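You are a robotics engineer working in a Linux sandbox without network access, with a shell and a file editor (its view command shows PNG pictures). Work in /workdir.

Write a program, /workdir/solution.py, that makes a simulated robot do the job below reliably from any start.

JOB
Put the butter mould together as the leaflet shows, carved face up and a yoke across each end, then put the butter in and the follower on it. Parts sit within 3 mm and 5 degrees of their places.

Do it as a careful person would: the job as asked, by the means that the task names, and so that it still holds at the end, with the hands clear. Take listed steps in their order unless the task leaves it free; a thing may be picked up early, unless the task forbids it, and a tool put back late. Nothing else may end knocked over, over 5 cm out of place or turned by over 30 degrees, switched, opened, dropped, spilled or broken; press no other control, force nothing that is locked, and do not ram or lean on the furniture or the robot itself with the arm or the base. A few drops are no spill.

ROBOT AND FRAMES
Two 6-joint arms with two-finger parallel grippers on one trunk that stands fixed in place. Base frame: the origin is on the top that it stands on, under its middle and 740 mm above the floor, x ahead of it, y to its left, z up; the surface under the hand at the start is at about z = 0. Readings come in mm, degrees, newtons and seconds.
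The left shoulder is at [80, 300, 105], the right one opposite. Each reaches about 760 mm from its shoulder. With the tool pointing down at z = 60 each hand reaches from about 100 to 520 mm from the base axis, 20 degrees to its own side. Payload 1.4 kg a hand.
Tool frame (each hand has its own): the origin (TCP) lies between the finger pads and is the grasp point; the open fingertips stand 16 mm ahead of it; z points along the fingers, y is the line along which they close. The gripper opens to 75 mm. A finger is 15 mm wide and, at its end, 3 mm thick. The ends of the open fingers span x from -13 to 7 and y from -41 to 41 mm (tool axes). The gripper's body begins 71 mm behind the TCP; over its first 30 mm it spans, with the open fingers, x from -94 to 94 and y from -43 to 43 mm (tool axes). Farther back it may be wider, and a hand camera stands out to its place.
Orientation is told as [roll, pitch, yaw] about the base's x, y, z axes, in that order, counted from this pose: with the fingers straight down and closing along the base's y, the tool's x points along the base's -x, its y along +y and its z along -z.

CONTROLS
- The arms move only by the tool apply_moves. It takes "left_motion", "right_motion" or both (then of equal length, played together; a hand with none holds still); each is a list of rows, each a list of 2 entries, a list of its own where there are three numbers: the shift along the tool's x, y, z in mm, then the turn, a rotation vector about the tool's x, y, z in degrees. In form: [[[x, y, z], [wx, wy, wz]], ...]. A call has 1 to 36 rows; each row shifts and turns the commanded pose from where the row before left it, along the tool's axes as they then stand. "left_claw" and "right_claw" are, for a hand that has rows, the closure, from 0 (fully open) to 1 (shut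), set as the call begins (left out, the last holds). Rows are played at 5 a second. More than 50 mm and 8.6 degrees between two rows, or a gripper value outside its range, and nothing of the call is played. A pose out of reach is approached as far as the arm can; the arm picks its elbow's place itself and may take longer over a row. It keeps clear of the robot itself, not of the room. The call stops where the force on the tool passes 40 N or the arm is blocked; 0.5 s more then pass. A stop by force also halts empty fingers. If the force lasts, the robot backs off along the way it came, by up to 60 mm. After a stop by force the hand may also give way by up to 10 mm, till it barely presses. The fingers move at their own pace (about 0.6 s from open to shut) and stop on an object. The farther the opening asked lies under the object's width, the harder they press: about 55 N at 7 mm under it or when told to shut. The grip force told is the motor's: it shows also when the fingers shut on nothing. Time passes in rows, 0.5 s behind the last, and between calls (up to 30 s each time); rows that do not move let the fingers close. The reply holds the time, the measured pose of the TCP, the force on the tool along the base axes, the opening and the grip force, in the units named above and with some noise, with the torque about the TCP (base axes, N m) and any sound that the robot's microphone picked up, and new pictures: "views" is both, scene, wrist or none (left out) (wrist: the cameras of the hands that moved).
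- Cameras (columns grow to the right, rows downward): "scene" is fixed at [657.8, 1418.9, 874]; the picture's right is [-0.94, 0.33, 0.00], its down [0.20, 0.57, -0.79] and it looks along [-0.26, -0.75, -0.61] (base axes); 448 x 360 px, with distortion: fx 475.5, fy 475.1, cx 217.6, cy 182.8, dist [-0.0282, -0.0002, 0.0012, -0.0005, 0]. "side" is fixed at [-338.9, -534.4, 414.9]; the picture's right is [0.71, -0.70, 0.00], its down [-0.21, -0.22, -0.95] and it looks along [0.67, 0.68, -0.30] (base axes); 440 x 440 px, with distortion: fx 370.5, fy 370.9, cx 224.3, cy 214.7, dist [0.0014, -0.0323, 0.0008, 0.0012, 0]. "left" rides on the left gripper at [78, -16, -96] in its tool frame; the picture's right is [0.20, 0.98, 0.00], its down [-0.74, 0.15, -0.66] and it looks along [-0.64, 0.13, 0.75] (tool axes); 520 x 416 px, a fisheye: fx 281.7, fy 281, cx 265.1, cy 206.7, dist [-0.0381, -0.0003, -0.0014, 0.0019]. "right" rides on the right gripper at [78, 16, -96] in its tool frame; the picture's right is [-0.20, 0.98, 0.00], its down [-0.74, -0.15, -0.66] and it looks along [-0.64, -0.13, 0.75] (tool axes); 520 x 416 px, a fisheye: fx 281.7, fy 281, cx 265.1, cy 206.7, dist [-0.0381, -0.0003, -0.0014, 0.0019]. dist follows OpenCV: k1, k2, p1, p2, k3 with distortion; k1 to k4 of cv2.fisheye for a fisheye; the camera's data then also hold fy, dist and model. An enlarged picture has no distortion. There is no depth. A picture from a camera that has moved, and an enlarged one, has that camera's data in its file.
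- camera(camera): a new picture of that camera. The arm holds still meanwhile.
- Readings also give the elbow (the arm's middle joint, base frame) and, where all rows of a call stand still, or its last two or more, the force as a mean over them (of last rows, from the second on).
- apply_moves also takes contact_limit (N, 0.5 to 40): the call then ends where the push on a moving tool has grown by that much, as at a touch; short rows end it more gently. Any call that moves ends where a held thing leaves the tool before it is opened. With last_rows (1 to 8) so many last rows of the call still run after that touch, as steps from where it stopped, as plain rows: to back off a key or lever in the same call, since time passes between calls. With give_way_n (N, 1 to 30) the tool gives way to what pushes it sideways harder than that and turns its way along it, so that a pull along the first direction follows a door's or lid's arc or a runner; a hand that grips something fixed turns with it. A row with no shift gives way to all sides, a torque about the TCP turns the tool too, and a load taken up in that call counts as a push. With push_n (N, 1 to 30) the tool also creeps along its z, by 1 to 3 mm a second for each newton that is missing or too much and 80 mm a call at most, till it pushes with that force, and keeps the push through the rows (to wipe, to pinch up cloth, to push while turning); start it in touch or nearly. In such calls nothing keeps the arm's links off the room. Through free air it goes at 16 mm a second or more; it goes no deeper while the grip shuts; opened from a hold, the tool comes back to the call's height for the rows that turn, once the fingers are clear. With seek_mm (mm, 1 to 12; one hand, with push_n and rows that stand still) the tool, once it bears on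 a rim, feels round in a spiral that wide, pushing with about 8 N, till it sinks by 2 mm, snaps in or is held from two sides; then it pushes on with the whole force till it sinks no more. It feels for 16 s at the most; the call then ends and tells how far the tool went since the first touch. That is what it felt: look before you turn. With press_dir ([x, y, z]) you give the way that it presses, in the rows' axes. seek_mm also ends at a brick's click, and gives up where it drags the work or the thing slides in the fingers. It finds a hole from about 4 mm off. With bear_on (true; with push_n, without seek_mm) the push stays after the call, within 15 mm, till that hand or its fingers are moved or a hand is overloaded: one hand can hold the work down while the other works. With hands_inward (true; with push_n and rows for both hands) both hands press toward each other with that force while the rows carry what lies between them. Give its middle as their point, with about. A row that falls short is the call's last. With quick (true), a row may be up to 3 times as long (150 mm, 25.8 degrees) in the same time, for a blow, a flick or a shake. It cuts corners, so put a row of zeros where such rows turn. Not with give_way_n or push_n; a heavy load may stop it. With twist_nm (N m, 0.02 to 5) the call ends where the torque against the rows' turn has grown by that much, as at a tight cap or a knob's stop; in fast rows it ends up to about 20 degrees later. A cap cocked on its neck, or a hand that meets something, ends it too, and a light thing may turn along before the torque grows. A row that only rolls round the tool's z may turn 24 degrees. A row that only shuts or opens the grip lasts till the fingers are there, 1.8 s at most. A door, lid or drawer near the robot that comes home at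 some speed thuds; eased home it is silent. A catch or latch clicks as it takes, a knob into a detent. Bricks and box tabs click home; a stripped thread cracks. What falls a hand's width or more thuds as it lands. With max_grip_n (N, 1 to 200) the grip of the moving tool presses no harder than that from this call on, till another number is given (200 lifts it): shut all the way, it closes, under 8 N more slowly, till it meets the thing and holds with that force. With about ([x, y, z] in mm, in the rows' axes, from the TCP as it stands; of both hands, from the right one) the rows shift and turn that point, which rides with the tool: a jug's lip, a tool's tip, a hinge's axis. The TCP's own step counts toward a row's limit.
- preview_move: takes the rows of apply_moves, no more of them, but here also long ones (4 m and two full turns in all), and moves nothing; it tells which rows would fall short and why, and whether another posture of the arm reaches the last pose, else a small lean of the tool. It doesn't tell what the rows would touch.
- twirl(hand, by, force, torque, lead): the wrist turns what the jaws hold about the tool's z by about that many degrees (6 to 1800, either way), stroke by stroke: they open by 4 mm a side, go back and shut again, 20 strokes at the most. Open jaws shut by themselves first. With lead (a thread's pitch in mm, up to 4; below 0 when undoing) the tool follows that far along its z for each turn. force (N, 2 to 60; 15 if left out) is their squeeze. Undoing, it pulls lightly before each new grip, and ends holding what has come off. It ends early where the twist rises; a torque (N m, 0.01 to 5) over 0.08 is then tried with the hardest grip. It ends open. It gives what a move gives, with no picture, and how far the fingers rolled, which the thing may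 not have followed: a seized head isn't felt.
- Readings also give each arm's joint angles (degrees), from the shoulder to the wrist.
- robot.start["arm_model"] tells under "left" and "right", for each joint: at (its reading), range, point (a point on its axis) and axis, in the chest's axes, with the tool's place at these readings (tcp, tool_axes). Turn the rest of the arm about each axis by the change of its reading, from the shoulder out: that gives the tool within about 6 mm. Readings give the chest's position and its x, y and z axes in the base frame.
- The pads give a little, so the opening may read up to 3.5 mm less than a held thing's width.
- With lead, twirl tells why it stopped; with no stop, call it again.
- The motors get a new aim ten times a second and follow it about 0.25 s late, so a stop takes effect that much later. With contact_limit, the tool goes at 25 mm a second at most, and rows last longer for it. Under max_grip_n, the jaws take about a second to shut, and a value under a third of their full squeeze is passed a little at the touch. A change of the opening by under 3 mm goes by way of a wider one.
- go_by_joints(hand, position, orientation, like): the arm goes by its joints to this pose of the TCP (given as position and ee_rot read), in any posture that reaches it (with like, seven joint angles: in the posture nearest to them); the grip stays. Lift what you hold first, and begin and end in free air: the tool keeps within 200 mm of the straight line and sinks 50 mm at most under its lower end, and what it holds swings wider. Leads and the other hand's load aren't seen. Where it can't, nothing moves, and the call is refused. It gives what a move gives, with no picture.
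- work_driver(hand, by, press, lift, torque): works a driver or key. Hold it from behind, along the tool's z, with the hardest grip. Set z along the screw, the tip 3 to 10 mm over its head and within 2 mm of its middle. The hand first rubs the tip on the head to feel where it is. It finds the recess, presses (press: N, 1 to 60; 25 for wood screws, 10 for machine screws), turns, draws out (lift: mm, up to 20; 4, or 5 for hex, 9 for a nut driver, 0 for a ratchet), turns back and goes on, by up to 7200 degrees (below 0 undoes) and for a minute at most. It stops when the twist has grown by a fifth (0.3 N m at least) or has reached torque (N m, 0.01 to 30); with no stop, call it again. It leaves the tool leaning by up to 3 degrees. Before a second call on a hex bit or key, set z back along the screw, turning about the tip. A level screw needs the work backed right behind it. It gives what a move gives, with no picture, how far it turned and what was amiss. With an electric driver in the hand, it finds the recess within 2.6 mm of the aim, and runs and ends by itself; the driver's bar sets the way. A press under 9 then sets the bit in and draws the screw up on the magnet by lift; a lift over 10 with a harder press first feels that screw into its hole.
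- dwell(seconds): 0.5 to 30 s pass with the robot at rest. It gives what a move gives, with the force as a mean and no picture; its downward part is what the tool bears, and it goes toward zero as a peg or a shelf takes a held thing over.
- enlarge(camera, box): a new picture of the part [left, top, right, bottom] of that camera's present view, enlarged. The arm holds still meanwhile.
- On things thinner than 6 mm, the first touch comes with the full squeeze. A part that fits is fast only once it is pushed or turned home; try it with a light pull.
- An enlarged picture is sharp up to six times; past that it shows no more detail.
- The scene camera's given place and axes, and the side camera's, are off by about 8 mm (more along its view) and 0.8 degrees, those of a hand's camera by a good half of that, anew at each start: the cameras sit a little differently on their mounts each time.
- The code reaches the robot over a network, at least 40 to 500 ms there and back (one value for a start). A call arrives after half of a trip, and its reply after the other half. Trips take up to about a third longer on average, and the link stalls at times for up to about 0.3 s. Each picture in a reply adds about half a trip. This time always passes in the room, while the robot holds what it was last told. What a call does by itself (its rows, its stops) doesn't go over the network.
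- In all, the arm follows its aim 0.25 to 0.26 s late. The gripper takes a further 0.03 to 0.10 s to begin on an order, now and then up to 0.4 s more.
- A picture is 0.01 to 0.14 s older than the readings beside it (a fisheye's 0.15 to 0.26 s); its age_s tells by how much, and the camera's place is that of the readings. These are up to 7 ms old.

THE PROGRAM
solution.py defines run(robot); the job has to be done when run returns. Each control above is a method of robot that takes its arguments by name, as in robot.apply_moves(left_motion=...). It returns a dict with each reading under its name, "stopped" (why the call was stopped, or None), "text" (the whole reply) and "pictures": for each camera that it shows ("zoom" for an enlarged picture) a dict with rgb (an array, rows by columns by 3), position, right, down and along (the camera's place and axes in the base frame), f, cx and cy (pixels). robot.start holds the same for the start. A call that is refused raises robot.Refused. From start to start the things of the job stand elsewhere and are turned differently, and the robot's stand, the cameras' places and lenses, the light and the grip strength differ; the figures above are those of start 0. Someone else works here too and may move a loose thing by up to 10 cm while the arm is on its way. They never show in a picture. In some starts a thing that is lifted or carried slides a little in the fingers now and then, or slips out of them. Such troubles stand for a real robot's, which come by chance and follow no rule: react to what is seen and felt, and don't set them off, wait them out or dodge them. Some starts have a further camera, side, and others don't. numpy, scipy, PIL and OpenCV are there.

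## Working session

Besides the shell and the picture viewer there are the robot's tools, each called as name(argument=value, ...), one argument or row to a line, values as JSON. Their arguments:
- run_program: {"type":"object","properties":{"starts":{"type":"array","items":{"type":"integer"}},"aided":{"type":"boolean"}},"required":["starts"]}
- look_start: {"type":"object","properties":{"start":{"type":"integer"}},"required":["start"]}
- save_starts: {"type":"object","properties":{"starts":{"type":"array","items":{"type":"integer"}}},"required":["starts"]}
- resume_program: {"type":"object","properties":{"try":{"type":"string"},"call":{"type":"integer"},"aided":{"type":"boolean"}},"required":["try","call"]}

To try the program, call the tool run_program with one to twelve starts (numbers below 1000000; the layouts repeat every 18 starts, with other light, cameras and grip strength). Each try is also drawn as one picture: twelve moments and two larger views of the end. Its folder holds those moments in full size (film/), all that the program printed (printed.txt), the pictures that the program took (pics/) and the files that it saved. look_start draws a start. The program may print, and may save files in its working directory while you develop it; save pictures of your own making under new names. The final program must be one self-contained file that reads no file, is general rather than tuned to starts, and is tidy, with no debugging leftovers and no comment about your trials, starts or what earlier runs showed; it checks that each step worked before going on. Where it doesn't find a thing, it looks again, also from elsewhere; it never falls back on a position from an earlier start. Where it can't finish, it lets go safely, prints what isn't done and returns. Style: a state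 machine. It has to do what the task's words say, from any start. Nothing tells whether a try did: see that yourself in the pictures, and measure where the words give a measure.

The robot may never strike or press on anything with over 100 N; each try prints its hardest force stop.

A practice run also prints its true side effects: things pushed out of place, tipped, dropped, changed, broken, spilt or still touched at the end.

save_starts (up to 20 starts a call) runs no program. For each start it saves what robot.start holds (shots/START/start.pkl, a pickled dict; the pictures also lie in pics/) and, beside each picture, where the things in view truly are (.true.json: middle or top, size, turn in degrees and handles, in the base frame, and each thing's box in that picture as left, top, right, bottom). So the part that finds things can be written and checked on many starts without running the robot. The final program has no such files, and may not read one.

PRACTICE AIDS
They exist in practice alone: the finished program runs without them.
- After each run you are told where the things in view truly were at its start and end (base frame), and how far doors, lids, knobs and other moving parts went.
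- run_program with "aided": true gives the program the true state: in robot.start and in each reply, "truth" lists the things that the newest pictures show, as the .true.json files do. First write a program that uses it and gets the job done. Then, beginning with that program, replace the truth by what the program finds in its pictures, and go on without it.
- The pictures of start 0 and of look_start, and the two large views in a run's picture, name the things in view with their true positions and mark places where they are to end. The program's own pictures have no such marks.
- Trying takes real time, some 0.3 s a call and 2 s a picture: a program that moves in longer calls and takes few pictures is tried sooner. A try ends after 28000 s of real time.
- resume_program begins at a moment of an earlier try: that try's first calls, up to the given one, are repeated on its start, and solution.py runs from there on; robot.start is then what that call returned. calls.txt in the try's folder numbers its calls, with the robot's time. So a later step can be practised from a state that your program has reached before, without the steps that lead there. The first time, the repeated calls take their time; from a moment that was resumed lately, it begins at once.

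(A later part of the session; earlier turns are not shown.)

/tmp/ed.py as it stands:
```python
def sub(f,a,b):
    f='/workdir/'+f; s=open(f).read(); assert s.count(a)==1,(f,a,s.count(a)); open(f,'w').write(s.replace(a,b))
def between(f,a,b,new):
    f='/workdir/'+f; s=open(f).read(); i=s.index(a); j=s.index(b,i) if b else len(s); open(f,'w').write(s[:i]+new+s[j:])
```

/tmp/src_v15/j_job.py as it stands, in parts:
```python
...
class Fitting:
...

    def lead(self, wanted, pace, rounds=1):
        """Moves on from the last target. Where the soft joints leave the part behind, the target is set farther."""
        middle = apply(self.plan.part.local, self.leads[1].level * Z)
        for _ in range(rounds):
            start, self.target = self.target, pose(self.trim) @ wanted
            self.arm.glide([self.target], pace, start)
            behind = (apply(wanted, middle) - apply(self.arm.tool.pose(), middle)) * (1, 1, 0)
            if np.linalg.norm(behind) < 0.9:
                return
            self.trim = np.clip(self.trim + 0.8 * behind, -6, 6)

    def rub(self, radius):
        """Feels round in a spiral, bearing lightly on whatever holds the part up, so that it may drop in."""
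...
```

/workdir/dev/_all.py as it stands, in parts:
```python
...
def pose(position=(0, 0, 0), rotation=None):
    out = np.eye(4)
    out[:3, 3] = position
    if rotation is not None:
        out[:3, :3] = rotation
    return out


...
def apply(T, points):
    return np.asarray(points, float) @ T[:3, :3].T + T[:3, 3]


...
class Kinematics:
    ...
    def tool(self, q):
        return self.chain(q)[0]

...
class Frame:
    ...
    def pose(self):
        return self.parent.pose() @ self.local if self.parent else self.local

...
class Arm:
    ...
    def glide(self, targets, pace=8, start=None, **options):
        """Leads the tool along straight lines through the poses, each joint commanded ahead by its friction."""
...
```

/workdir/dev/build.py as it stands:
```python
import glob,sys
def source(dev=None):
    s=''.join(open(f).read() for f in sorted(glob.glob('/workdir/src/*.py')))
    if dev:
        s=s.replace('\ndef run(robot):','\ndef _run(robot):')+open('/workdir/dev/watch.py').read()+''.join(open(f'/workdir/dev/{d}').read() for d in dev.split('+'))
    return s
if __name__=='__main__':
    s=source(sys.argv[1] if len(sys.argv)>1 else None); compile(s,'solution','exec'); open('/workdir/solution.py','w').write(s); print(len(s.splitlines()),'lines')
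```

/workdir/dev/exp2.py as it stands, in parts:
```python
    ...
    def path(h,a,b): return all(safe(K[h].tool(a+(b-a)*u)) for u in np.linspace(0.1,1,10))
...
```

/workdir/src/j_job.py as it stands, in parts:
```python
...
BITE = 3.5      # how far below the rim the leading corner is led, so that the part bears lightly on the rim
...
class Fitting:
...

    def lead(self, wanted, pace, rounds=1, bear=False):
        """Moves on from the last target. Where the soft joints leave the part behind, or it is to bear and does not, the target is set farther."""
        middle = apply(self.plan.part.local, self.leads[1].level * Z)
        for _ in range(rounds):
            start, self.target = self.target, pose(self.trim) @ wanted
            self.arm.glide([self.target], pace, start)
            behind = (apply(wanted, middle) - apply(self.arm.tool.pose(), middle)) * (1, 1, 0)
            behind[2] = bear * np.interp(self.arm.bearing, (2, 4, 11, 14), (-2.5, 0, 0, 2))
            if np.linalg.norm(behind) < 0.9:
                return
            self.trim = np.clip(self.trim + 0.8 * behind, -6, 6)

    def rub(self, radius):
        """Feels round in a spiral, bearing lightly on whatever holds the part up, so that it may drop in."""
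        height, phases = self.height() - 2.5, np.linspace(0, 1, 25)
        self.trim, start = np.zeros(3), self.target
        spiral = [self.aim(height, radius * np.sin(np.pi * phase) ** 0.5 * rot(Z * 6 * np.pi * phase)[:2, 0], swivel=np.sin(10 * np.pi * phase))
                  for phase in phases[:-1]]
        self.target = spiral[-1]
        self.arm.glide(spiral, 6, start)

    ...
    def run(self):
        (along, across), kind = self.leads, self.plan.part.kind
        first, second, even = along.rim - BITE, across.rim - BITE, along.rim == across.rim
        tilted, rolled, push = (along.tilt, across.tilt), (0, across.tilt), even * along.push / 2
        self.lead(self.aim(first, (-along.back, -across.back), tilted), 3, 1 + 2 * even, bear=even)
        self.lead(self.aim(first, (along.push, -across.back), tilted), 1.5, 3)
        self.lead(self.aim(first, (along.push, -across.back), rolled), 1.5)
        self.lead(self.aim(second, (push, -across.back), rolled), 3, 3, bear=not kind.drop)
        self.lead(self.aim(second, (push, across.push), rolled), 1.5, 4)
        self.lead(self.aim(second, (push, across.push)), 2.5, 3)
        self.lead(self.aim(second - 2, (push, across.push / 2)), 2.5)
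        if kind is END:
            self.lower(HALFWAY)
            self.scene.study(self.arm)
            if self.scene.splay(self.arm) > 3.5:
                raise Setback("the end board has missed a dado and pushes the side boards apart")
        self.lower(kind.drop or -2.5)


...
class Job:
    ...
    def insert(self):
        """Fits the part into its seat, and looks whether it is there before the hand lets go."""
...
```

```bash
cd /workdir; cat src/f_arm.py; cat src/g_scene.py; cat dev/trace.py; cat dev/miss.py
```

```text
# ---------------------------------------------------------------- an arm

JOINT_DOUBT = np.array([0.5, 0.6, 0.9, 2.3, 2.3, 2.5])     # degrees between a joint and its reading
WOBBLE = spread(1.0, 0.22)      # what steady offsets leave unexplained of the tool's pose
FRICTION = np.array([0.17, 0.28, 0.3, 0.45, 0.5, 0.55])    # degrees by which a moving joint trails its command
WIDEST = 75


class Setback(Exception):
    """A step did not go as planned."""


def surface_points(shape, spacing):
    """Points over a shape's surface, about so far apart."""
    lattice = box(*(np.linspace(a, b, int((b - a) / spacing) + 2) for a, b in zip(shape.low, shape.high)))
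    depth = shape.distance(lattice)
    return np.vstack([lattice[(depth > -spacing / 2) & (depth < 0.01)], shape.points[::int(spacing / 3)], shape.corners])


FINGER_POINTS = surface_points(FINGERS[1], 7)
BODY_POINTS = np.vstack([surface_points(PALM, 18), surface_points(CAMERA_CASE, 18)])


def finger_points(opening):
    finger = FINGER_POINTS + (0, opening / 2, 0)
    return np.vstack([finger, finger * (1, -1, 1)])


def hand_points(opening):
    return np.vstack([finger_points(opening), BODY_POINTS])


def hub(joints):
    """The posture with the same swivel and roll in which the hand is high up and drawn in."""
    return joints * (1, 0, 0, 0, 0, 1) + (0, -8, 78, 72, 90, 0)


class Arm:
    """Moves one arm through joint readings, and keeps its frames in the belief up to date."""

    def __init__(self, robot, belief, hand):
        self.robot, self.belief, self.hand = robot, belief, hand
        self.kinematics = Kinematics(robot.start, hand)
        self.rest = hub(np.array([55 * np.sign(self.kinematics.foot[1]) * self.kinematics.signs[0], 0, 0, 0, 0, 0]))
        self.foot, self.linkage, self.tool, self.camera = Frame(), Linkage(self.kinematics), Frame(), Frame()
        self.command = self.reading = tool_reading(robot.start, hand)
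        self.held, self.calibrated = None, False
        self.trail = [self.command]     # the poses of the last call
        self.landmarks = 0      # how often its camera has measured a large thing
        self.shot = robot.start["pictures"][hand]
        self.lens = Lens(self.shot)
        axes = Rotation.from_matrix(np.column_stack([self.shot[way] for way in ("right", "down", "along")]))
        belief.place(self.foot, None, np.eye(4), spread(20, 0.5))
        belief.place(self.linkage, self.foot, self.reading, np.diag(JOINT_DOUBT ** 2))
        belief.place(self.tool, self.linkage, np.eye(4), WOBBLE)
        belief.place(self.camera, self.tool, inverse(self.reading) @ pose(self.shot["position"], axes.as_matrix()), spread(5, 0.45))
        self.note(robot.start)
        belief.fuse(self.linkage, belief.ground, Fit(self.reading, spread(1, 0), np.zeros(6), 1), spread([2, 2, 3], 0))

    @property
    def joints(self):
        return self.linkage.readings

    def note(self, reply):
        reading = tool_reading(reply, self.hand)
        moved = to_twist(inverse(self.reading) @ reading)
        keep = np.exp(-np.linalg.norm(moved * (1, 1, 1, 200, 200, 200)) / 250)
        self.belief.loosen(self.tool, (1 - keep ** 2) * WOBBLE, keep)
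        self.tool.local = from_twist(keep * to_twist(self.tool.local))
        self.reading, self.opening, self.bearing = reading, reply[self.hand + "_grip_width"], reply[self.hand + "_contact_force"][2]
        self.linkage.readings = self.kinematics.solve(reading)[0]
        self.linkage.nudge(0)
        self.shot = (reply.get("pictures") or {}).get(self.hand)

    def solve(self, T):
        """The joint readings at which the tool truly stands at T, and the room left to the limits."""
        return self.kinematics.solve(inverse(self.foot.local) @ T @ inverse(self.tool.local), self.linkage.offsets)

    def tool_at(self, joints):
        return self.foot.local @ self.kinematics.tool(joints + self.linkage.offsets) @ self.tool.local

    def steps(self, waypoints, pace):
        """Poses to command along straight lines between the joint waypoints, at most pace mm apart."""
        poses = []
        for a, b in zip(waypoints, waypoints[1:]):
            probes = [self.kinematics.tool(q) for q in np.linspace(a, b, 7)]
            moves = np.array([to_twist(inverse(A) @ B) for A, B in zip(probes, probes[1:])]) * 6
            shift, swing = np.linalg.norm(moves[:, :3], axis=1).max(), np.linalg.norm(moves[:, 3:], axis=1).max()
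            count = int(np.ceil(max(shift / pace, swing / DEG / min(pace / 4, 7.5), 1e-9)))
            poses += [self.kinematics.tool(q) for q in np.linspace(a, b, count + 1)[1:]]
        return poses

    @staticmethod
    def rows(poses):
        twists = [to_twist(inverse(A) @ B) for A, B in zip(poses, poses[1:])]
        return [[twist[:3].tolist(), (twist[3:] / DEG).tolist()] for twist in twists]

    def may_stand_at(self, T):
        """Asks the robot whether the hand would keep clear of its body all round this pose."""
        now, goal = self.kinematics.solve(self.command)[0], self.solve(T)[0]
        path = np.vstack([np.linspace(a, b, 7)[1:] for a, b in ((now, hub(now)), (hub(now), hub(goal)), (hub(goal), goal))])
        poses = [self.command, *map(self.kinematics.tool, path)]
        poses += [pose(3 * way) @ poses[-1] for way in (X, Y, -X, -Y)]
        reply = self.robot.preview_move(**{self.hand + "_motion": self.rows(poses)})
        return not re.search(rf"\b(?:{'|'.join(map(str, range(len(path), len(poses))))})\b", reply["text"].split("(")[0])

    def play(self, poses, opening=None, look=False, **options):
        """Commands the poses, one a row. Raises a Setback where the arm is stopped or falls short."""
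        if opening is not None:
            options[self.hand + "_claw"] = float(np.clip(1 - opening / WIDEST, 0, 1))
        poses = list(poses) or [self.command]
        poses += poses[-1:] * (2 if look else 0)
        for first in range(0, len(poses), 36):
            part = poses[first:first + 36]
            self.trail = [self.command] + part
            options[self.hand + "_motion"] = self.rows(self.trail)
            reply = self.robot.apply_moves(views="wrist" if look and first + 36 >= len(poses) else "none", **options)
            self.command = part[-1]
            self.note(reply)
            trouble = reply["stopped"] or next((key for key in reply if "out of reach" in key), None)
            if trouble:
                self.command = self.reading
                raise Setback(f"the {self.hand} arm was stopped: {trouble}")

    def travel(self, waypoints, pace=40, **options):
        """Goes through free air. A command that has come to lie far from the reading is set back onto it."""
        self.play(self.steps([self.kinematics.solve(self.command)[0], *waypoints], pace), **options)
        lead = to_twist(inverse(self.reading) @ self.command)
        if np.linalg.norm(lead[:3]) > 7 or np.linalg.norm(lead[3:]) > 3 * DEG:
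            self.command = self.reading

    def glide(self, targets, pace=8, start=None, **options):
        """Leads the tool along straight lines through the poses, each joint commanded ahead by its friction."""
        here = self.tool.pose() if start is None else start
        joints, poses = self.solve(here)[0], []
        lead = np.clip(self.kinematics.solve(self.command)[0] - joints, -FRICTION, FRICTION)
        for target in targets:
            twist = to_twist(inverse(here) @ target)
            count = 1 + int(max(np.linalg.norm(twist[:3]), 2 * np.linalg.norm(twist[3:]) / DEG) / pace)
            for share in np.linspace(0, 1, count + 1)[1:]:
                following, room = self.solve(here @ from_twist(share * twist))
                if room < -3:
                    raise Setback(f"the {self.hand} arm cannot reach that far")
                lead, joints = np.clip(lead + 3 * (following - joints), -FRICTION, FRICTION), following
                poses.append(self.kinematics.tool(np.clip(joints + lead, *(self.kinematics.limits + (0.3, -0.3)).T)))
            here = target
        self.play(poses, **options)

    def settle(self, T, **options):
        """Comes to rest at the pose by a dying tremor, which leaves no joint stuck short of its command."""
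        patterns = np.array(list(itertools.product((1, -1), repeat=6))) * FRICTION
        calmest = patterns[np.linalg.norm(patterns @ self.kinematics.jacobian(self.joints).T * (1, 1, 2, 90, 90, 90), axis=1).argmin()]
        tremor = np.outer(np.linspace(3.4, 0.7, 12) * (-1) ** np.arange(12), calmest)
        joints = np.clip(self.solve(T)[0] + np.pad(tremor, ((0, 2), (0, 0))), *(self.kinematics.limits + (0.3, -0.3)).T)
        self.play([*self.steps([self.kinematics.solve(self.command)[0], joints[0]], 15), *map(self.kinematics.tool, joints[1:])], **options)
        self.command = self.command @ from_twist(0.7 * to_twist(inverse(self.command) @ self.reading))

    def grip(self, opening, squeeze=200):
        self.play([self.command] * 3, opening, max_grip_n=squeeze)

    def clasps(self, width):
        return abs(self.opening - width + 1.5) < 3.5

    def moment_ago(self):
        """Where the hand was half a second before its last call ended."""
        places = np.array(self.trail)[:, :3, 3]
        return places[max(np.linalg.norm(places - self.reading[:3, 3], axis=1).argmin() - 3, 0)]

    def limbs(self, joints):
        """Points along the middle of its links."""
        links = self.kinematics.chain(joints)[1]
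        return np.linspace(links[1:4], links[2:5], 6).reshape(-1, 3)

    def load(self):
        """Points on the hand and on what it holds, in the tool's axes."""
        held = [apply(self.held.local, np.vstack([self.held.shape.corners, self.held.shape.points[::12]]))] if self.held else []
        return np.vstack([hand_points(self.opening), *held])

    def picture(self):
        """The picture from where the arm stands. The fingers in it tell where the camera sits."""
        if self.shot is None:
            self.shot = self.robot.camera(camera=self.hand)["pictures"][self.hand]
        if not self.calibrated and self.opening > 60:
            expected, covariance = self.belief.expect(self.tool, self.camera)
            roots = Shape.of(box((-94, 9), (-70, 70), (-101, -42)))
            picture = Picture(self.shot["rgb"], self.lens, self.lens.clear_view([(roots, expected)]))
            fit = picture.fit(Shape.joined(finger_solids(self.opening)), expected, covariance, dark=True)
            if fit and fit.quality > 0.6:
                self.belief.fuse(self.tool, self.camera, fit, spread(0.4, 0.5))
                self.calibrated = True
        return Picture(self.shot["rgb"], self.lens, self.clear_view(self.opening))

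    def clear_view(self, opening):
        return self.lens.clear_view(hand_solids(opening, inverse(self.camera.local))[:3])


# ---------------------------------------------------------------- the scene

FIT_NOISE = spread(0.25, 0.12)
FLAT_ON_TOP = spread([0.6, 0.6, 0.3], [0.3, 0.3, 0.5])      # a part in its holder or on its seat
NUDGED = spread([1.5, 1.5, 0], [0, 0, 0.8])                 # a thing on the table after it was touched
SHIFTED = spread([9, 9, 0], [0, 0, 6])                      # one that has been pushed
LET_GO = spread(2, 2)                                       # a part that has been let go over its seat
ASTRAY = spread(4, 4)                                       # one that has missed it
SLID = spread([4, 0.5, 4], [1, 6, 1])                       # a part that has slid between the pads
GRIPPED = spread([0.5, 2, 0.5], [2, 0.5, 2])                # one on which they have just closed


class Thing(Frame):
    def __init__(self, kind):
        self.kind, self.shape = kind, kind.shape
        self.lost = True        # its place is not known, or it is no longer there
        self.fallen = False     # it may lie anyhow
        self.seat = None        # the number of the seat that it has been put on


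class Scene:
    """Finds the things in the hands' pictures and keeps track of them."""

    def __init__(self, robot):
        self.belief, self.table = Belief(), Tabletop()
        self.arms = [Arm(robot, self.belief, hand) for hand in HANDS]
        self.base = Thing(BASE)
        self.things = [self.base]
        for kind in (SIDE_HOLDER, END_HOLDER):
            holder = Thing(kind)
            self.things.append(holder)
            for place in kind.rack[1]:
                self.things.append(Thing(kind.rack[0]))
                self.things[-1].lost = False
                self.belief.place(self.things[-1], holder, place, FLAT_ON_TOP)
        self.things += [Thing(kind) for kind in (PRINT, FOLLOWER, BUTTER, YOKE, YOKE)]
        self.snapshots, self.eye = [], Frame()      # pictures since a part fell, and a frame for their cameras

    def other(self, arm):
        return self.arms[arm is self.arms[0]]

    def standing(self):
        return [thing for thing in self.things if thing.parent is None and not thing.lost]

    def strays(self):
        """Fallen parts that have yet to be found. They may hide other things."""
        return [thing for thing in self.things if thing.lost and thing.fallen]

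    def known(self, thing):
        return not any(getattr(link, "lost", False) for link in thing.lineage())

    def riders(self, thing):
        return [other for other in self.things if other.parent is thing and not other.lost]

    def bulk(self, thing):
        """Its shape with all that stands in it."""
        return Shape.joined([(thing.shape, np.eye(4))] + [(rider.shape, rider.local) for rider in self.riders(thing)])

    def solids(self, viewer=np.eye(4), without=()):
        return [(thing.shape, inverse(viewer) @ thing.pose()) for thing in self.things if self.known(thing) and thing not in without]

    def track(self, picture, arm, thing):
        """Refines the pose of a thing with its riders. False if it is not there; None if it is out of view."""
        shape, group = self.bulk(thing), [thing, *self.riders(thing)]
        other = self.other(arm)
        others = self.solids(arm.camera.pose(), group) + hand_solids(other.opening, inverse(arm.camera.pose()) @ other.tool.pose())
        expected, covariance = self.belief.expect(thing, arm.camera)
        points = apply(expected, shape.points[::5])
        hidden = first_hits(others, unit(points))[0] < np.linalg.norm(points, axis=1) - 15
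        in_view = np.mean(picture.shows(points) & ~hidden)
        doubt, distance = np.sqrt(np.trace(covariance[:3, :3])), np.linalg.norm(expected[:3, 3])
        if in_view < np.interp(doubt, (4, 12), (0.15, 0.6)) or distance > 300 + 2.5 * shape.radius:
            return None
        leeway = SLID if thing is arm.held else ASTRAY if thing.parent or thing.fallen else SHIFTED
        covariance = 1.5 * covariance + spread(0.7, 0.3)
        fit = picture.fit(shape, expected, covariance, others)
        if fit is None:
            return None
        if fit.quality < 0.8:
            second = picture.fit(shape, expected, covariance + leeway + spread(2, 0), others)
            if second and second.quality > max(fit.quality + 0.08, 0.6):
                fit = second
        if fit.quality < (0.7 if self.strays() else 0.5) or thing is not arm.held and picture.colour(shape, fit.pose, others)[0] < 0.6:
            return False if in_view > 0.5 and not self.strays() else None
        noise = FIT_NOISE * (3 if len(group) > 1 else 1)
        for frame, doubt in ((thing, leeway), (arm.linkage, np.diag(JOINT_DOUBT ** 2) / 4)):
            if self.belief.surprise(thing, arm.camera, fit, noise) > 3.5:
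                self.belief.loosen(frame, doubt)
        self.belief.fuse(thing, arm.camera, fit, noise)
        arm.landmarks += thing.kind in (BASE, SIDE_HOLDER) and in_view > 0.3
        return True

    def splay(self, arm):
        """By how many degrees the side boards lean apart."""
        picture, total = arm.picture(), 0
        for board in (rider for rider in self.riders(self.base) if rider.kind is SIDE):
            expected, covariance = self.belief.expect(board, arm.camera)
            fit = picture.fit(board.shape, expected, covariance + spread(0.3, [4, 0, 0]), self.solids(arm.camera.pose(), [board]))
            if fit and fit.quality > 0.5:
                total -= to_twist(inverse(expected) @ fit.pose)[3] / DEG
        return total

    def misfit(self, part, goal):
        """How far a corner of the part lies from where it would with the part at this goal on the base."""
        return np.linalg.norm(apply(part.pose() - self.base.pose() @ goal, part.shape.corners), axis=1).max()

    def detect(self, picture, arm, thing, overhead):
        """Looks for a lost thing anywhere on the table in this picture. What was thought to stand in its place is lost in turn."""
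        shape, camera = self.bulk(thing), arm.camera.pose()
        lying = spread([8, 8, 5], [7, 7, 6]) if thing.kind is BUTTER else spread([8, 8, 0.3], [0.2, 0.2, 6])
        viewing = self.belief.expect(self.belief.ground, arm.camera)[1]
        others, fits = self.solids(camera), []
        for T in overhead.spot(shape)[:3]:
            if picture.resembles(thing.kind, shape, inverse(camera) @ T, others):
                carry = adjoint(inverse(T))
                fit = picture.fit(shape, inverse(camera) @ T, lying + carry @ viewing @ carry.T, others)
                if fit and fit.quality > 0.62 and picture.resembles(thing.kind, shape, fit.pose, others) and picture.knob(thing.kind, fit.pose) >= 0:
                    fits.append((fit, T))
        if fits:
            fit, T = max(fits, key=lambda entry: entry[0].quality)
            seen = camera @ fit.pose
            self.belief.place(thing, None, flat(*seen[:2, 3], 0, yaw_of(seen)), lying + spread([40, 40, 0], [0, 0, 10]))
            self.belief.fuse(thing, arm.camera, fit, 3 * FIT_NOISE)
            for other in self.standing():
                other.lost = gap_to([(shape, thing.pose())], apply(other.pose(), other.shape.points)) < -8
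            thing.lost = False
        return bool(fits)

    def free_seats(self, kind):
        """The numbers of the seats that are left for parts of this kind, each with a pose on the base."""
        taken = [thing.seat for thing in self.things if thing.kind is kind]
        return [(seat, goal) for seat, goals in enumerate(kind.seats) if seat not in taken for goal in goals]

    def find_fallen(self, part):
        """Looks for a fallen part in the last pictures together: the more there have been, the wider and more leniently."""
        views, more = [Clues(*snapshot, self.solids()) for snapshot in self.snapshots[-5:]], len(self.snapshots) - 3
        back = self.table.limit[np.abs(Tabletop.YS - part.local[1, 3]) < 120].min(initial=650) + 15
        hints = [self.base.pose() @ goal for _, goal in self.free_seats(part.kind)]
        found = locate(part.kind, views, part.local, 60 + 15 * more, back, hints, max(0.78 - 0.03 * more, 0.66))
        if found:
            self.belief.place(part, None, found[0], spread(6, 6))
            for view, fit in zip(views, found[1]):
                if fit and fit.quality > 0.6:
                    self.belief.place(self.eye, None, view.camera, spread(1.5, 0.3))
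                    self.belief.fuse(part, self.eye, fit, FIT_NOISE)
            self.bed(part)
            part.lost = False
        return bool(found)

    def bed(self, part):
        """A fallen part that is about as low as the table rests on it, and lies flat unless it clearly leans."""
        T, shape, doubt = part.pose(), part.shape, spread(2, 1.5)
        if lowest(shape, T[None])[0] < 5:
            levelled = T @ poses_from(Rotation.align_vectors([T[2, :3]], [nearest_axis(T[2, :3])])[0].as_matrix()[None], shape.middle, 0)[0]
            if np.abs(apply(T, shape.corners) - apply(levelled, shape.corners)).max() < 3.2:
                T, doubt = levelled, spread([2, 2, 0.3], [0.3, 0.3, 1.5])
            T = raised(T, -lowest(shape, T[None])[0])
        carry = adjoint(pose(rotation=T[:3, :3].T))
        self.belief.place(part, None, T, carry @ doubt @ carry.T)

    def lose(self, thing, fallen_at=None):
        """Notes that a thing is not where it was, and where it may have fallen."""
        if fallen_at is not None:
            self.belief.place(thing, None, pose(fallen_at, thing.pose()[:3, :3]), ASTRAY)
            thing.fallen, thing.seat = True, None
        thing.lost = True
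        if thing.fallen:
            self.snapshots = []

    def attach(self, thing, parent, doubt):
        """From now on the thing moves with this parent."""
        self.belief.place(thing, parent, inverse(parent.pose()) @ thing.pose() if parent else thing.pose(), doubt)

    def study(self, arm, *focus):
        """Tracks what stands on the table, what is held and what is in focus, and looks for what is lost. Gives what it saw."""
        picture, standing = arm.picture(), self.standing()
        struck = [rider for thing in standing for rider in self.riders(thing)] if self.strays() else []
        seen = []
        for thing in dict.fromkeys(filter(None, [*standing, *struck, arm.held, *focus])):
            found = self.known(thing) and self.track(picture, arm, thing)
            if found:
                seen.append(thing)
            elif found is False and thing in standing:
                self.lose(thing)
        self.snapshots += [(picture, arm.camera.pose())] * bool(self.strays())
        overhead = None
        for thing in self.things:
            if thing.lost and not thing.fallen:
                overhead = overhead or Overhead(picture, arm.camera.pose(), self.solids(arm.camera.pose()))
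                if self.detect(picture, arm, thing, overhead):
                    overhead = None
                    seen.append(thing)
        self.table.learn(picture, arm.camera.pose(), self.solids(arm.camera.pose()))
        return seen

import os as _os
np.set_printoptions(precision=1,suppress=True,linewidth=200)
_LOG=open('trace.txt','w'); _ST={'calls':0,'t':0,'pic':0}
def _say(*a): print('[%d %.0fs]'%(_ST['calls'],_ST['t']),*a,file=_LOG,flush=True)
def _tw(T): return to_twist(T)/[1,1,1,DEG,DEG,DEG]
def _wrap(cls,name,after):
    f=getattr(cls,name)
    def g(self,*a,**k):
        r=f(self,*a,**k); after(self,r,*a,**k); return r
    setattr(cls,name,g)
for _s in State:
    if _s is not State.DONE:
        def _mk(n):
            f=getattr(Job,n)
            def g(self):
                _say('==',n.upper(),self.plan.part.kind.name if self.plan and n not in('choose','search') else '')
                try: r=f(self)
                except Exception as e: _say('!!',type(e).__name__,str(e)[:300]); raise
                if n=='choose' and self.plan: p=self.plan; _say('plan',p.part.kind.name,p.arm.hand,'x %.0f lean %.0f seat %s cost %.1f'%(apply(p.grip,[0,0,PAD])[0],180-tilt_of(p.grip),p.seat,p.cost),p.part.pose()[:3,3],*(['RIGHTING',apply(p.grip,[0,0,PAD]),p.width,p.opening] if p.righting else ['DRAG',p.goal[:3,3]] if not p.width else []))
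                if n=='offer' and self.onward: p=self.onward; _say('meet',p.goal[:3,3],apply(p.grip,[0,0,PAD]),'lean %.0f cost %.1f'%(180-tilt_of(p.grip),p.cost),self.arm.joints,p.arm.solve(p.goal@p.grip)[0])
                return r
            setattr(Job,n,g)
        _mk(_s.name.lower())
_fits=[]
_si=Job.sits
def _sits(self,part):
    e=min((_tw(inverse(self.scene.base.pose()@g)@part.pose()) for _,g in self.scene.free_seats(part.kind)),key=np.linalg.norm); m=min(self.scene.misfit(part,g) for _,g in self.scene.free_seats(part.kind)); r=_si(self,part); _say('sits',part.kind.name,e,'m%.1f'%m,r); return r
Job.sits=_sits
_sp=Scene.splay
def _splay(self,arm):
    _fits.clear(); r=_sp(self,arm); _say('  SPLAY %.1f'%r,*['q%.2f %s'%(f.quality,_tw(inverse(e)@f.pose)) for f,e in _fits if f]); return r
Scene.splay=_splay
_wrap(Scene,'misfit',lambda s,r,p,g:any(a.held is p for a in s.arms) and _say('  HELDFIT',p.kind.name,'m%.1f'%r,_tw(inverse(s.base.pose()@g)@p.pose())))
_SETS=[]; _ff=Scene.find_fallen
def _find(self,part):
    import pickle
    _SETS.append(dict(kind=part.kind.name,place=part.local[:3,3].copy(),heading=yaw_of(part.local),call=_ST['calls'],truth=_ST['r'].get('truth'),solids=[(t.kind.name,t.pose()) for t in self.things if self.known(t)],
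        snaps=[(np.uint8(p.image+.5),p.lens.focal,p.lens.centre,p.lens.bend,np.uint8(np.minimum(p.clear,255)),c) for p,c in self.snapshots[-5:]],limit=self.table.limit.copy(),n=len(self.snapshots)))
    pickle.dump(_SETS,open('fallen.pkl','wb')); r=_ff(self,part)
    _say('  FALLEN',part.kind.name,r,len(self.snapshots),*([apply(part.pose(),part.shape.middle),'up',part.pose()[2,:3]] if r else [])); return r
Scene.find_fallen=_find
_wrap(Picture,'fit',lambda s,r,sh,e,*a,**k:_fits.append((r,e)))
_tr=Scene.track; _DUMP=[]
_wrap(Belief,'surprise',lambda s,r,*a:_ST.setdefault('s',r))
def _track(self,pic,arm,thing):
    _fits.clear(); _ST.pop('s',0); r=_tr(self,pic,arm,thing); su=_ST.get('s',0)
    if r is False or su>3.5 or thing.parent or (r and thing is self.base and arm.held):
        _say('  track',thing.kind.name,r,'s%.1f'%su,*['q%.2f %s'%(f.quality,_tw(inverse(e)@f.pose)) for f,e in _fits if f])
    return r
Scene.track=_track
_wrap(Scene,'study',lambda self,r,arm,*a:_DUMP.append((_ST['calls'],arm.hand,'',0,[(t.kind.name,inverse(arm.camera.pose())@t.pose()) for t in self.things if self.known(t)])))
_wrap(Scene,'detect',lambda s,r,p,a,t,o,*x,**k:r and _say('  found',t.kind.name,t.pose()[:3,3],'%.0f tilt %.0f'%(yaw_of(t.pose()),tilt_of(t.pose()))))
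_fi=Fitting.__init__
def _finit(self,*a): _fi(self,*a); _ST['fit']=self
Fitting.__init__=_finit
def _moved(tag):
    def f(self,r,T,*a,**k):
        T=T[-1] if isinstance(T,list) else T; F=_ST.get('fit'); e=self.tool.pose()@inverse(T)
        if self.held and F and F.plan.part is self.held and np.linalg.norm((F.seat()-self.held.pose())[:2,3])<20:
            want=inverse(F.seat())@T@self.held.local; got=inverse(F.seat())@self.held.pose()
            L=F.leads; c=np.array([F.corner[0]*L[0].half,F.corner[1]*L[1].half,L[1].level]); sg=np.array([*F.corner,1]); sr=np.array([-F.corner[1],F.corner[0],1])
            _say('  ',tag,'want',(apply(want,c)-c)*sg,'got',(apply(got,c)-c)*sg,_tw(got)[3:]*sr,'F',np.array(_ST['r'][self.hand+'_contact_force'])@F.seat()[:3,:3]*sg)
        else: _say('  ',tag,'err',self.tool.pose()[:3,3]-T[:3,3],_tw(e)[3:],'w %.1f'%self.opening)
    return f
_wrap(Arm,'glide',_moved('glide')); _wrap(Arm,'settle',_moved('settle'))
_wrap(Arm,'grip',lambda s,r,*a,**k:_say('   grip',a,'w %.1f'%s.opening,'N',_ST['r'][s.hand+'_grip_force']))
_run0=Job.run
def _keep(job,name):
    import pickle,io
    class P(pickle.Pickler):
        def persistent_id(s,o):
            if o is job.robot: return 'robot'
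            if isinstance(o,Kind): return o.name
            if isinstance(o,Shape) and any(o is k.shape for k in _KINDS.values()): return '#'+next(n for n,k in _KINDS.items() if k.shape is o)
    f=io.BytesIO(); P(f).dump(job); open('job_%03d_%s.pkl'%(_ST['calls'],name),'wb').write(f.getvalue())
_KINDS={k.name:k for k in (BASE,PRINT,SIDE,END,YOKE,BUTTER,FOLLOWER,SIDE_HOLDER,END_HOLDER)}
def _body(robot):
    class Count:
        start=robot.start; Refused=robot.Refused
        def __getattr__(s,n):
            def f(**k):
                r=getattr(robot,n)(**k); _ST['calls']+=1
                if 't' in r: _ST['t']=r['t']; _ST['r']=r
                if r.get('stopped'): _say('  STOPPED',r['stopped'])
                for key in r:
                    if 'sound' in key or 'heard' in key: _say('  SOUND',r[key])
                return r
            return f
    try: _run(Count())
    finally:
        import pickle; pickle.dump(_DUMP,open('dump.pkl','wb'))
def run(robot):
    _guard(robot,_body,3600)

# ---- misplaces the first attempt at some parts on purpose
_seat0=Fitting.seat; _ins0=Job.insert; _ERR={}; _MR=[]
def _insert(self):
    if not _MR: _MR.append(np.random.default_rng(int(self.robot.start['pictures']['left']['rgb'].sum())))
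    part,R=self.plan.part,_MR[0]; _ERR['now']=np.eye(4)
    if part not in _ERR:
        _ERR[part]=1; s=R.choice((-1,1),3)
        if part.kind is END: _ERR['now']=flat(R.uniform(1,3)*s[0],0,0,R.uniform(2.5,6)*s[1])
        if part.kind is BUTTER: _ERR['now']=flat(R.uniform(2.5,5)*s[0],0,0,0)
        if part.kind is YOKE and R.random()<.5: _ERR['now']=flat(0,R.uniform(0,3)*s[0],0,R.uniform(2,4)*s[1])
        _say('  MISS',_tw(_ERR['now']))
    try: return _ins0(self)
    finally: _ERR['now']=np.eye(4)
Job.insert=_insert
Fitting.seat=lambda self:_seat0(self)@_ERR.get('now',np.eye(4))
```

```bash
cd /workdir; sed -n 70,90p /tmp/src_v15/j_job.py; cat dev/ins2.py; cat /tmp/ed.py; ls -d runs/* tries/* 2>/dev/null | tail -20; ls
```

```text
    def run(self):
        (along, across), drop = self.leads, self.plan.part.kind.drop
        first, second = along.rim - BITE, across.rim - BITE
        tilted, rolled = (along.tilt, across.tilt), (0, across.tilt)
        push = along.push / 2 if first == second else 0
        self.lead(self.aim(first, (-along.back, -across.back), tilted), 3)
        self.lead(self.aim(first, (along.push, -across.back), tilted), 1.5, 3)
        self.lead(self.aim(first, (along.push, -across.back), rolled), 1.5)
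        self.lead(self.aim(second, (push, -across.back), rolled), 3)
        self.lead(self.aim(second, (push, across.push), rolled), 1.5, 4)
        self.lead(self.aim(second, (push, across.push)), 2.5, 3)
        self.lead(self.aim(second - 2, (push, across.push / 2)), 2.5)
        self.lower(drop or -2.5)
        if drop:
            self.lead(self.aim(drop), 1.5, 4)


# ---------------------------------------------------------------- the job

PATIENCE = 14   # setbacks in a row after which the job is given up

"""ins2.py kind runs: z/Fz after each step"""
import sys,re,glob
kind=sys.argv[1]
for pat in sys.argv[2:]:
  for d in sorted(glob.glob(f'/workdir/runs/{pat}')):
    T=open(d+'/trace.txt').read()
    for m in re.finditer(r'\[(\d+) \d+s\] == INSERT '+kind+r'[^\n]*\n(.*?)(?===|\Z)',T,re.S):
        b=m[2]; st=re.findall(r'want \[(.*?)\] got \[(.*?)\] \[(.*?)\] F \[(.*?)\]',b); n=int(sys.argv[0] and 99)
        miss=re.findall(r'MISS \[(.*?)\]',T[max(0,m.start()-120):m.start()]); miss=' '.join(miss[0].split()[i] for i in(0,1,5)) if miss else ''
        print(d[-3:],m[1],'FAIL' if '!!' in b else 'ok  ','('+miss+')',' '.join('%.1f/%.0f'%(float(g.split()[2]),float(F.split()[2])) for w,g,r,F in st[1:]),'|',' '.join(re.findall(r'SPLAY (\S+)',b)+re.findall(r'HELDFIT.*? (m\S+)',b)))
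def sub(f,a,b):
    f='/workdir/'+f; s=open(f).read(); assert s.count(a)==1,(f,a,s.count(a)); open(f,'w').write(s.replace(a,b))
def between(f,a,b,new):
    f='/workdir/'+f; s=open(f).read(); i=s.index(a); j=s.index(b,i) if b else len(s); open(f,'w').write(s[:i]+new+s[j:])
runs/014_start212
runs/014_start213
runs/015_start210
runs/015_start212
runs/015_start213
runs/015_start214
runs/016_start300
runs/016_start301
runs/016_start302
runs/016_start303
runs/016_start304
runs/016_start305
runs/016_start306
runs/016_start307
runs/017_start310
runs/017_start311
runs/017_start312
runs/017_start313
runs/017_start314
runs/017_start315
dev
pics
runs
shots
solution.py
src
start0
```

```bash
cd /workdir; cat > /tmp/e1.py <<'E'
import sys; sys.path.insert(0,'/tmp')
from ed import *
f='src/j_job.py'
between(f,'    def lead(self, wanted, pace, rounds=1, bear=False):','    def rub(','''    def lead(self, wanted, pace, rounds=1):
        """Moves on from the last target. Where the soft joints leave the part behind, the target is set farther."""
        middle = apply(self.plan.part.local, self.leads[1].level * Z)
        for _ in range(rounds):
            start, self.target = self.target, pose(self.trim) @ wanted
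            self.arm.glide([self.target], pace, start)
            behind = (apply(wanted, middle) - apply(self.arm.tool.pose(), middle)) * (1, 1, 0)
            if np.linalg.norm(behind) < 0.9:
                return
            self.trim = np.clip(self.trim + 0.8 * behind, -6, 6)

''')
sub(f,'tilted), 3, 1 + 2 * even, bear=even)','tilted), 3)')
sub(f,'rolled), 3, 3, bear=not kind.drop)','rolled), 3)')
sub(f,'''        first, second, even = along.rim - BITE, across.rim - BITE, along.rim == across.rim
        tilted, rolled, push = (along.tilt, across.tilt), (0, across.tilt), even * along.push / 2
''','''        first, second = along.rim - BITE, across.rim - BITE
        tilted, rolled, push = (along.tilt, across.tilt), (0, across.tilt), along.push / 2 if first == second else 0
''')
E
python3 /tmp/e1.py; grep -n -B14 -A6 "not in the hand" runs/017_start311/trace.txt | cut -c1-200 | head -120
```

```text
192-[135 253s]    glide want [-3.3  8.3 49.9] got [ 0.5  0.7 54.3] [ 2.  -0.1  0.3] F [ 2.5 -1.2 11. ]
193-[136 254s]    glide want [-3.4  8.3 49.9] got [ 0.4  0.8 54.3] [ 2.  -0.2  0.3] F [ 1.6 -0.2 12. ]
194-[137 255s]    glide want [-3.4  7.3 47.9] got [ 1.7  0.3 53.4] [ 1.8 -0.4  0.1] F [ 3.3  0.4 19.5]
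195-[138 256s]    glide want [-2.4  3.2 44.7] got [ 8.6 -0.2 50.1] [ 0.9 -1.4  0.2] F [ 1.9  0.5 16.4]
196-[139 261s]    glide want [ 1.2 -1.6 46.9] got [ 5.9 -0.2 50.3] [-0.2 -0.4 -0.5] F [0.6 0.7 8.3]
197-[140 262s]    glide want [ 0.   0.  46.5] got [ 5.7  0.3 49.7] [ 0.1 -0.7 -0.3] F [ 3.3  0.6 11.4]
198-[141 268s]    glide want [ 1.6 -2.  46.9] got [ 6.1 -0.3 49.6] [-0.2 -0.1 -0.8] F [ 0.  -0.3  9.3]
199-[142 268s]    glide want [ 0.   0.  46.5] got [ 5.8  0.2 49.7] [-0.1 -0.6 -0.1] F [ 2.9 -0.6  8.8]
200-[142 268s] !! Setback the end board did not go in
201-[142 268s] == RECOVER end board
202-[143 270s]    glide want [ 3.   3.7 66.6] got [ 1.6  2.7 65.7] [-0.1 -0.2  5.9] F [ 0.4 -0.8 -1.3]
203-[143 270s] == CARRY end board
204-[144 271s]   track base True s1.0 q0.90 [-1.8  0.6 -0.2  0.3  0.2  0. ]
205-[144 271s]   track end board False s0.0 q0.50 [-0.1  0.6 -0.3  0.2 -1.3 -0.7] q0.59 [ 4.6  1.   4.2  1.1 -8.7 -2.6]
206:[144 271s] !! Setback the end board is not in the hand as it should be
207-[144 271s] == RECOVER end board
208-[145 273s]    glide want [-2.5  1.5 91.8] got [-2.   2.2 91.8] [9.1 5.1 0.3] F [ 0.   0.  -0.1]
209-[145 273s] == CARRY end board
210-[146 275s]   track base True s1.0 q0.92 [ 1.1  0.3  0.4  0.2 -0.2 -0. ]
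211-[146 275s]   track end board True s3.3 q0.79 [ 10.4   0.7   1.3   0.9 -10.6  -0.3] q0.79 [ 10.5   0.7   1.3   0.9 -10.7  -0.3]
212-[146 275s] == INSERT end board
```

```bash
cd /workdir; sed -n 170,260p runs/017_start311/trace.txt | cut -c1-170; cat dev/show.py
```

```text
[117 229s]   track base True s0.6 q0.89 [-0.2  0.3 -0.5 -0.1 -0.1 -0. ]
[117 229s]   track end board True s0.6 q0.76 [-0.5 -0.5  0.4 -0.6  0.4 -0.5] q0.77 [-1.1 -0.5  0.7 -0.6  0.8 -0.6]
[117 229s]   MISS [2.  0.  0.  0.  0.  5.7]
[117 229s] == INSERT end board
[118 231s]   track base True s1.0 q0.90 [-0.8 -0.3 -0.2 -0.2  0.2  0.1]
[118 231s]   track end board True s0.4 q0.78 [-0.6  0.1  0.3  0.   0.3 -0. ] q0.80 [-1.2  0.1  0.8  0.   0.7 -0.1]
[119 235s]    settle want [-2.  -2.5 66. ] got [-3.5 -3.2 66.6] [10.2  5.2  0.5] F [ 0.9 -0.3 -1.2]
[120 237s]    glide want [-2.  -2.5 53.5] got [-0.7 -3.5 54.3] [10.2  5.1  0.5] F [-0.3 -0.3 -0. ]
[121 238s]    glide want [-3.  -1.7 51.5] got [-1.  -2.  50.9] [10.1  4.9  0.3] F [-0.2 -1.1  2.4]
[122 239s]    glide want [-3.8 -2.2 49.9] got [-1.7 -3.  50.3] [10.1  5.   0.5] F [0.8 1.2 7.1]
[123 240s]    glide want [-0.8 -2.2 49.9] got [-1.4 -3.2 50.6] [10.1  5.4  0.5] F [-1.5  0.3  3.4]
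[124 241s]    glide want [ 1.1 -1.6 49.9] got [ 0.  -1.9 50.7] [10.2  5.5  0.3] F [-2.4 -1.1  2.7]
[125 242s]    glide want [ 1.8 -2.1 49.9] got [ 1.8 -3.6 50.5] [10.2  5.5  0.7] F [-1.5  0.8  3.4]
[126 244s]    glide want [ 1.2 -1.2 49.9] got [ 1.8 -2.7 53.8] [10.3  0.4 -0.2] F [ 2.1  0.3 10.2]
[127 244s]    glide want [ 0.7 -1.2 49.9] got [ 1.8 -2.9 53.9] [10.3  0.3 -0.1] F [2.6 0.9 9. ]
[128 245s]    glide want [-0.4 -0.9 49.9] got [ 1.5 -2.4 54. ] [10.3  0.2 -0.2] F [2.1 1.  9.5]
[129 246s]    glide want [-1.1 -1.1 49.9] got [ 1.5 -2.4 53.9] [10.3  0.2 -0.2] F [2.  0.2 8.7]
[130 247s]    glide want [-1.9  3.3 49.9] got [ 1.2 -1.2 54.4] [11.2 -0.3 -0.1] F [ 2.  -0.5  8.7]
[131 248s]    glide want [-2.5  5.8 49.9] got [ 1.  -1.  54.3] [11.4 -0.4 -0.1] F [1.3 0.2 8.5]
[132 249s]    glide want [-2.9  8.1 49.9] got [ 0.6 -0.5 54.6] [11.9 -0.4 -0.2] F [ 3.  -0.3  8.1]
[133 250s]    glide want [-3.   8.2 49.9] got [ 0.5 -0.1 54.7] [11.9 -0.5  0. ] F [ 1.5 -1.6  8.5]
[134 252s]    glide want [-3.2  8.3 49.9] got [ 0.5  0.7 54.2] [ 2.1 -0.1  0.5] F [ 2.6  0.  11.8]
[135 253s]    glide want [-3.3  8.3 49.9] got [ 0.5  0.7 54.3] [ 2.  -0.1  0.3] F [ 2.5 -1.2 11. ]
[136 254s]    glide want [-3.4  8.3 49.9] got [ 0.4  0.8 54.3] [ 2.  -0.2  0.3] F [ 1.6 -0.2 12. ]
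[137 255s]    glide want [-3.4  7.3 47.9] got [ 1.7  0.3 53.4] [ 1.8 -0.4  0.1] F [ 3.3  0.4 19.5]
[138 256s]    glide want [-2.4  3.2 44.7] got [ 8.6 -0.2 50.1] [ 0.9 -1.4  0.2] F [ 1.9  0.5 16.4]
[139 261s]    glide want [ 1.2 -1.6 46.9] got [ 5.9 -0.2 50.3] [-0.2 -0.4 -0.5] F [0.6 0.7 8.3]
[140 262s]    glide want [ 0.   0.  46.5] got [ 5.7  0.3 49.7] [ 0.1 -0.7 -0.3] F [ 3.3  0.6 11.4]
[141 268s]    glide want [ 1.6 -2.  46.9] got [ 6.1 -0.3 49.6] [-0.2 -0.1 -0.8] F [ 0.  -0.3  9.3]
[142 268s]    glide want [ 0.   0.  46.5] got [ 5.8  0.2 49.7] [-0.1 -0.6 -0.1] F [ 2.9 -0.6  8.8]
[142 268s] !! Setback the end board did not go in
[142 268s] == RECOVER end board
[143 270s]    glide want [ 3.   3.7 66.6] got [ 1.6  2.7 65.7] [-0.1 -0.2  5.9] F [ 0.4 -0.8 -1.3]
[143 270s] == CARRY end board
[144 271s]   track base True s1.0 q0.90 [-1.8  0.6 -0.2  0.3  0.2  0. ]
[144 271s]   track end board False s0.0 q0.50 [-0.1  0.6 -0.3  0.2 -1.3 -0.7] q0.59 [ 4.6  1.   4.2  1.1 -8.7 -2.6]
[144 271s] !! Setback the end board is not in the hand as it should be
[144 271s] == RECOVER end board
[145 273s]    glide want [-2.5  1.5 91.8] got [-2.   2.2 91.8] [9.1 5.1 0.3] F [ 0.   0.  -0.1]
[145 273s] == CARRY end board
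[146 275s]   track base True s1.0 q0.92 [ 1.1  0.3  0.4  0.2 -0.2 -0. ]
[146 275s]   track end board True s3.3 q0.79 [ 10.4   0.7   1.3   0.9 -10.6  -0.3] q0.79 [ 10.5   0.7   1.3   0.9 -10.7  -0.3]
[146 275s] == INSERT end board
[147 277s]   track base True s2.7 q0.89 [-0.1  2.7  0.7  0.2 -0.1 -0.1]
[147 277s]   track end board True s0.6 q0.86 [ 0.5  0.2 -0.1  0.2 -0.5  0.2]
[148 281s]    settle want [-2.  -2.5 66. ] got [-1.1 -3.7 66.2] [10.   4.7 -0.2] F [ 0.2  0.4 -0.3]
[149 283s]    glide want [-2.  -2.5 53.5] got [-4.2 -1.8 52.9] [10.   5.  -0.6] F [ 1.8 -0.7 -0.1]
[150 284s]    glide want [-0.3 -3.  51.5] got [-4.8 -2.6 51.1] [10.   5.8 -0.5] F [-1.6  0.5  1.8]
[151 284s]    glide want [ 1.9 -2.9 49.5] got [-3.7 -2.  51.1] [10.   5.7 -0.6] F [ 1.6 -0.2  5.5]
[152 286s]    glide want [ 6.3 -3.3 49.5] got [-0.7 -2.3 51.1] [10.   6.2 -0.7] F [-1.6 -0.3  0.3]
[153 286s]    glide want [ 7.  -3.4 49.5] got [-0.6 -2.3 51.1] [10.   6.2 -0.7] F [-3.  -0.2  0.3]
[154 287s]    glide want [ 7.  -3.4 49.5] got [ 1.  -2.8 51.1] [10.1  6.  -0.6] F [-3.1 -0.  -1.3]
[155 289s]    glide want [ 7.  -3.4 49.5] got [-3.  -3.6 53.6] [10.2  1.2 -0.1] F [ 2.9  2.8 12.3]
[156 290s]    glide want [ 6.5 -2.5 49.5] got [-2.3 -2.4 53.7] [10.3  1.1 -0.4] F [0.1 1.1 8. ]
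[157 291s]    glide want [ 6.5 -2.3 49.5] got [-2.3 -2.4 53.7] [10.3  1.1 -0.4] F [0.8 0.6 7.6]
[158 292s]    glide want [ 6.5 -2.2 49.5] got [-2.8 -2.4 53.3] [10.3  1.2 -0.4] F [ 3.1  0.5 11.9]
[159 293s]    glide want [ 6.5  2.4 50. ] got [-2.7 -0.2 53.6] [10.6  1.2 -0.7] F [ 1.1 -1.   5.5]
[160 294s]    glide want [ 6.6  4.5 50. ] got [-0.6  2.7 51.7] [10.6  1.  -0.5] F [-2.2 -1.2  0. ]
[161 295s]    glide want [ 6.6  4.1 50. ] got [ 0.4  1.8 51.8] [10.6  0.9 -0.3] F [-2.  -0.5 -0.7]
[162 297s]    glide want [ 6.6  4.1 50. ] got [ 1.9  1.4 50.6] [0.7 0.9 0.3] F [-2.3  1.4 -1.6]
[163 298s]    glide want [ 5.4  4.4 50. ] got [ 0.5  2.  50. ] [0.6 0.9 0. ] F [ 2.  -1.1  1.8]
[164 299s]    glide want [ 5.4  3.4 48. ] got [ 1.9  1.3 47.1] [0.2 0.4 0.1] F [ 0.7 -0.1  0.8]
[165 300s]    glide want [ 1.9  1.1 38.4] got [ 0.5  0.8 38.8] [ 0.1  0.1 -0. ] F [ 1.  -0.4  0.4]
[166 302s]    glide want [ 0.8  0.2 32.2] got [-0.2  0.1 31.8] [0.  0.1 0.1] F [ 2.3  0.  -0.2]
[167 303s]    glide want [ 0.4  0.1 25.6] got [-1.1  0.4 24.4] [-0.2  0.1  0.1] F [ 1.9 -0.2  0.7]
[168 303s] !! KeyError 'right_ee_rot'
"""show.py run call[,call...] [overlay] [x0 y0 x1 y1]: pictures of a traced run with the believed things drawn in"""
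from lib import *
KINDS={k.name:k for k in (BASE,PRINT,SIDE,END,YOKE,BUTTER,FOLLOWER,SIDE_HOLDER,END_HOLDER)}
def load(run):
    d=glob.glob(f'/workdir/runs/{run}*')[-1]
    return pickle.load(open(d+'/log.pkl','rb')),pickle.load(open(d+'/dump.pkl','rb'))
def shot(log,c):
    p=log[c][2]['pictures']; h='left' if 'left' in p else 'right'; return h,p[h]
def draw(log,dump,c,over=True,scale=1.5):
    h,s=shot(log,c); L=Lens(log[0][2]['pictures'][h]); pic=Picture(s['rgb'],L,L.clear_view([]))
    e=[x for x in dump if x[0]==c]
    return overlay(pic,s['rgb'],[(KINDS[n].shape,T) for n,T in e[-1][4]] if e and over else [],scale)
if __name__=='__main__':
    log,dump=load(sys.argv[1]); mode=sys.argv[3] if len(sys.argv)>3 else '1'; b=list(map(int,sys.argv[4:8])) or [0,0,520,416]
    sc=min(780/(b[2]-b[0]),624/(b[3]-b[1])); ims=[]
    for c in map(int,sys.argv[2].split(',')):
        for m in mode: ims.append(draw(log,dump,c,m=='1',sc)[int(b[1]*sc):int(b[3]*sc),int(b[0]*sc):int(b[2]*sc)])
    tile(ims,'/tmp/show.png',min(2,len(ims)))
```

```bash
cd /workdir; python3 dev/build.py trace.py+miss.py; cd dev; timeout 550 python3 mock2.py 3 2>&1 | tail -15
```

```text
2340 lines
insert: the side board is not in its seat yet
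insert: the side board is not in its seat yet
insert: the side board is not in its seat yet
insert: the side board is not in its seat yet
insert: the side board is not in its seat yet
insert: the side board is not in its seat yet
insert: the end board is not in its seat yet
insert: the end board is not in its seat yet
insert: the end board is not in its seat yet
insert: the end board is not in its seat yet
insert: the end board is not in its seat yet
insert: the end board is not in its seat yet
The mould is together, with the butter and the follower in it.
real 11 s cpu 11 s calls 573 pics 4
3 sim time 1005 pics 111
```

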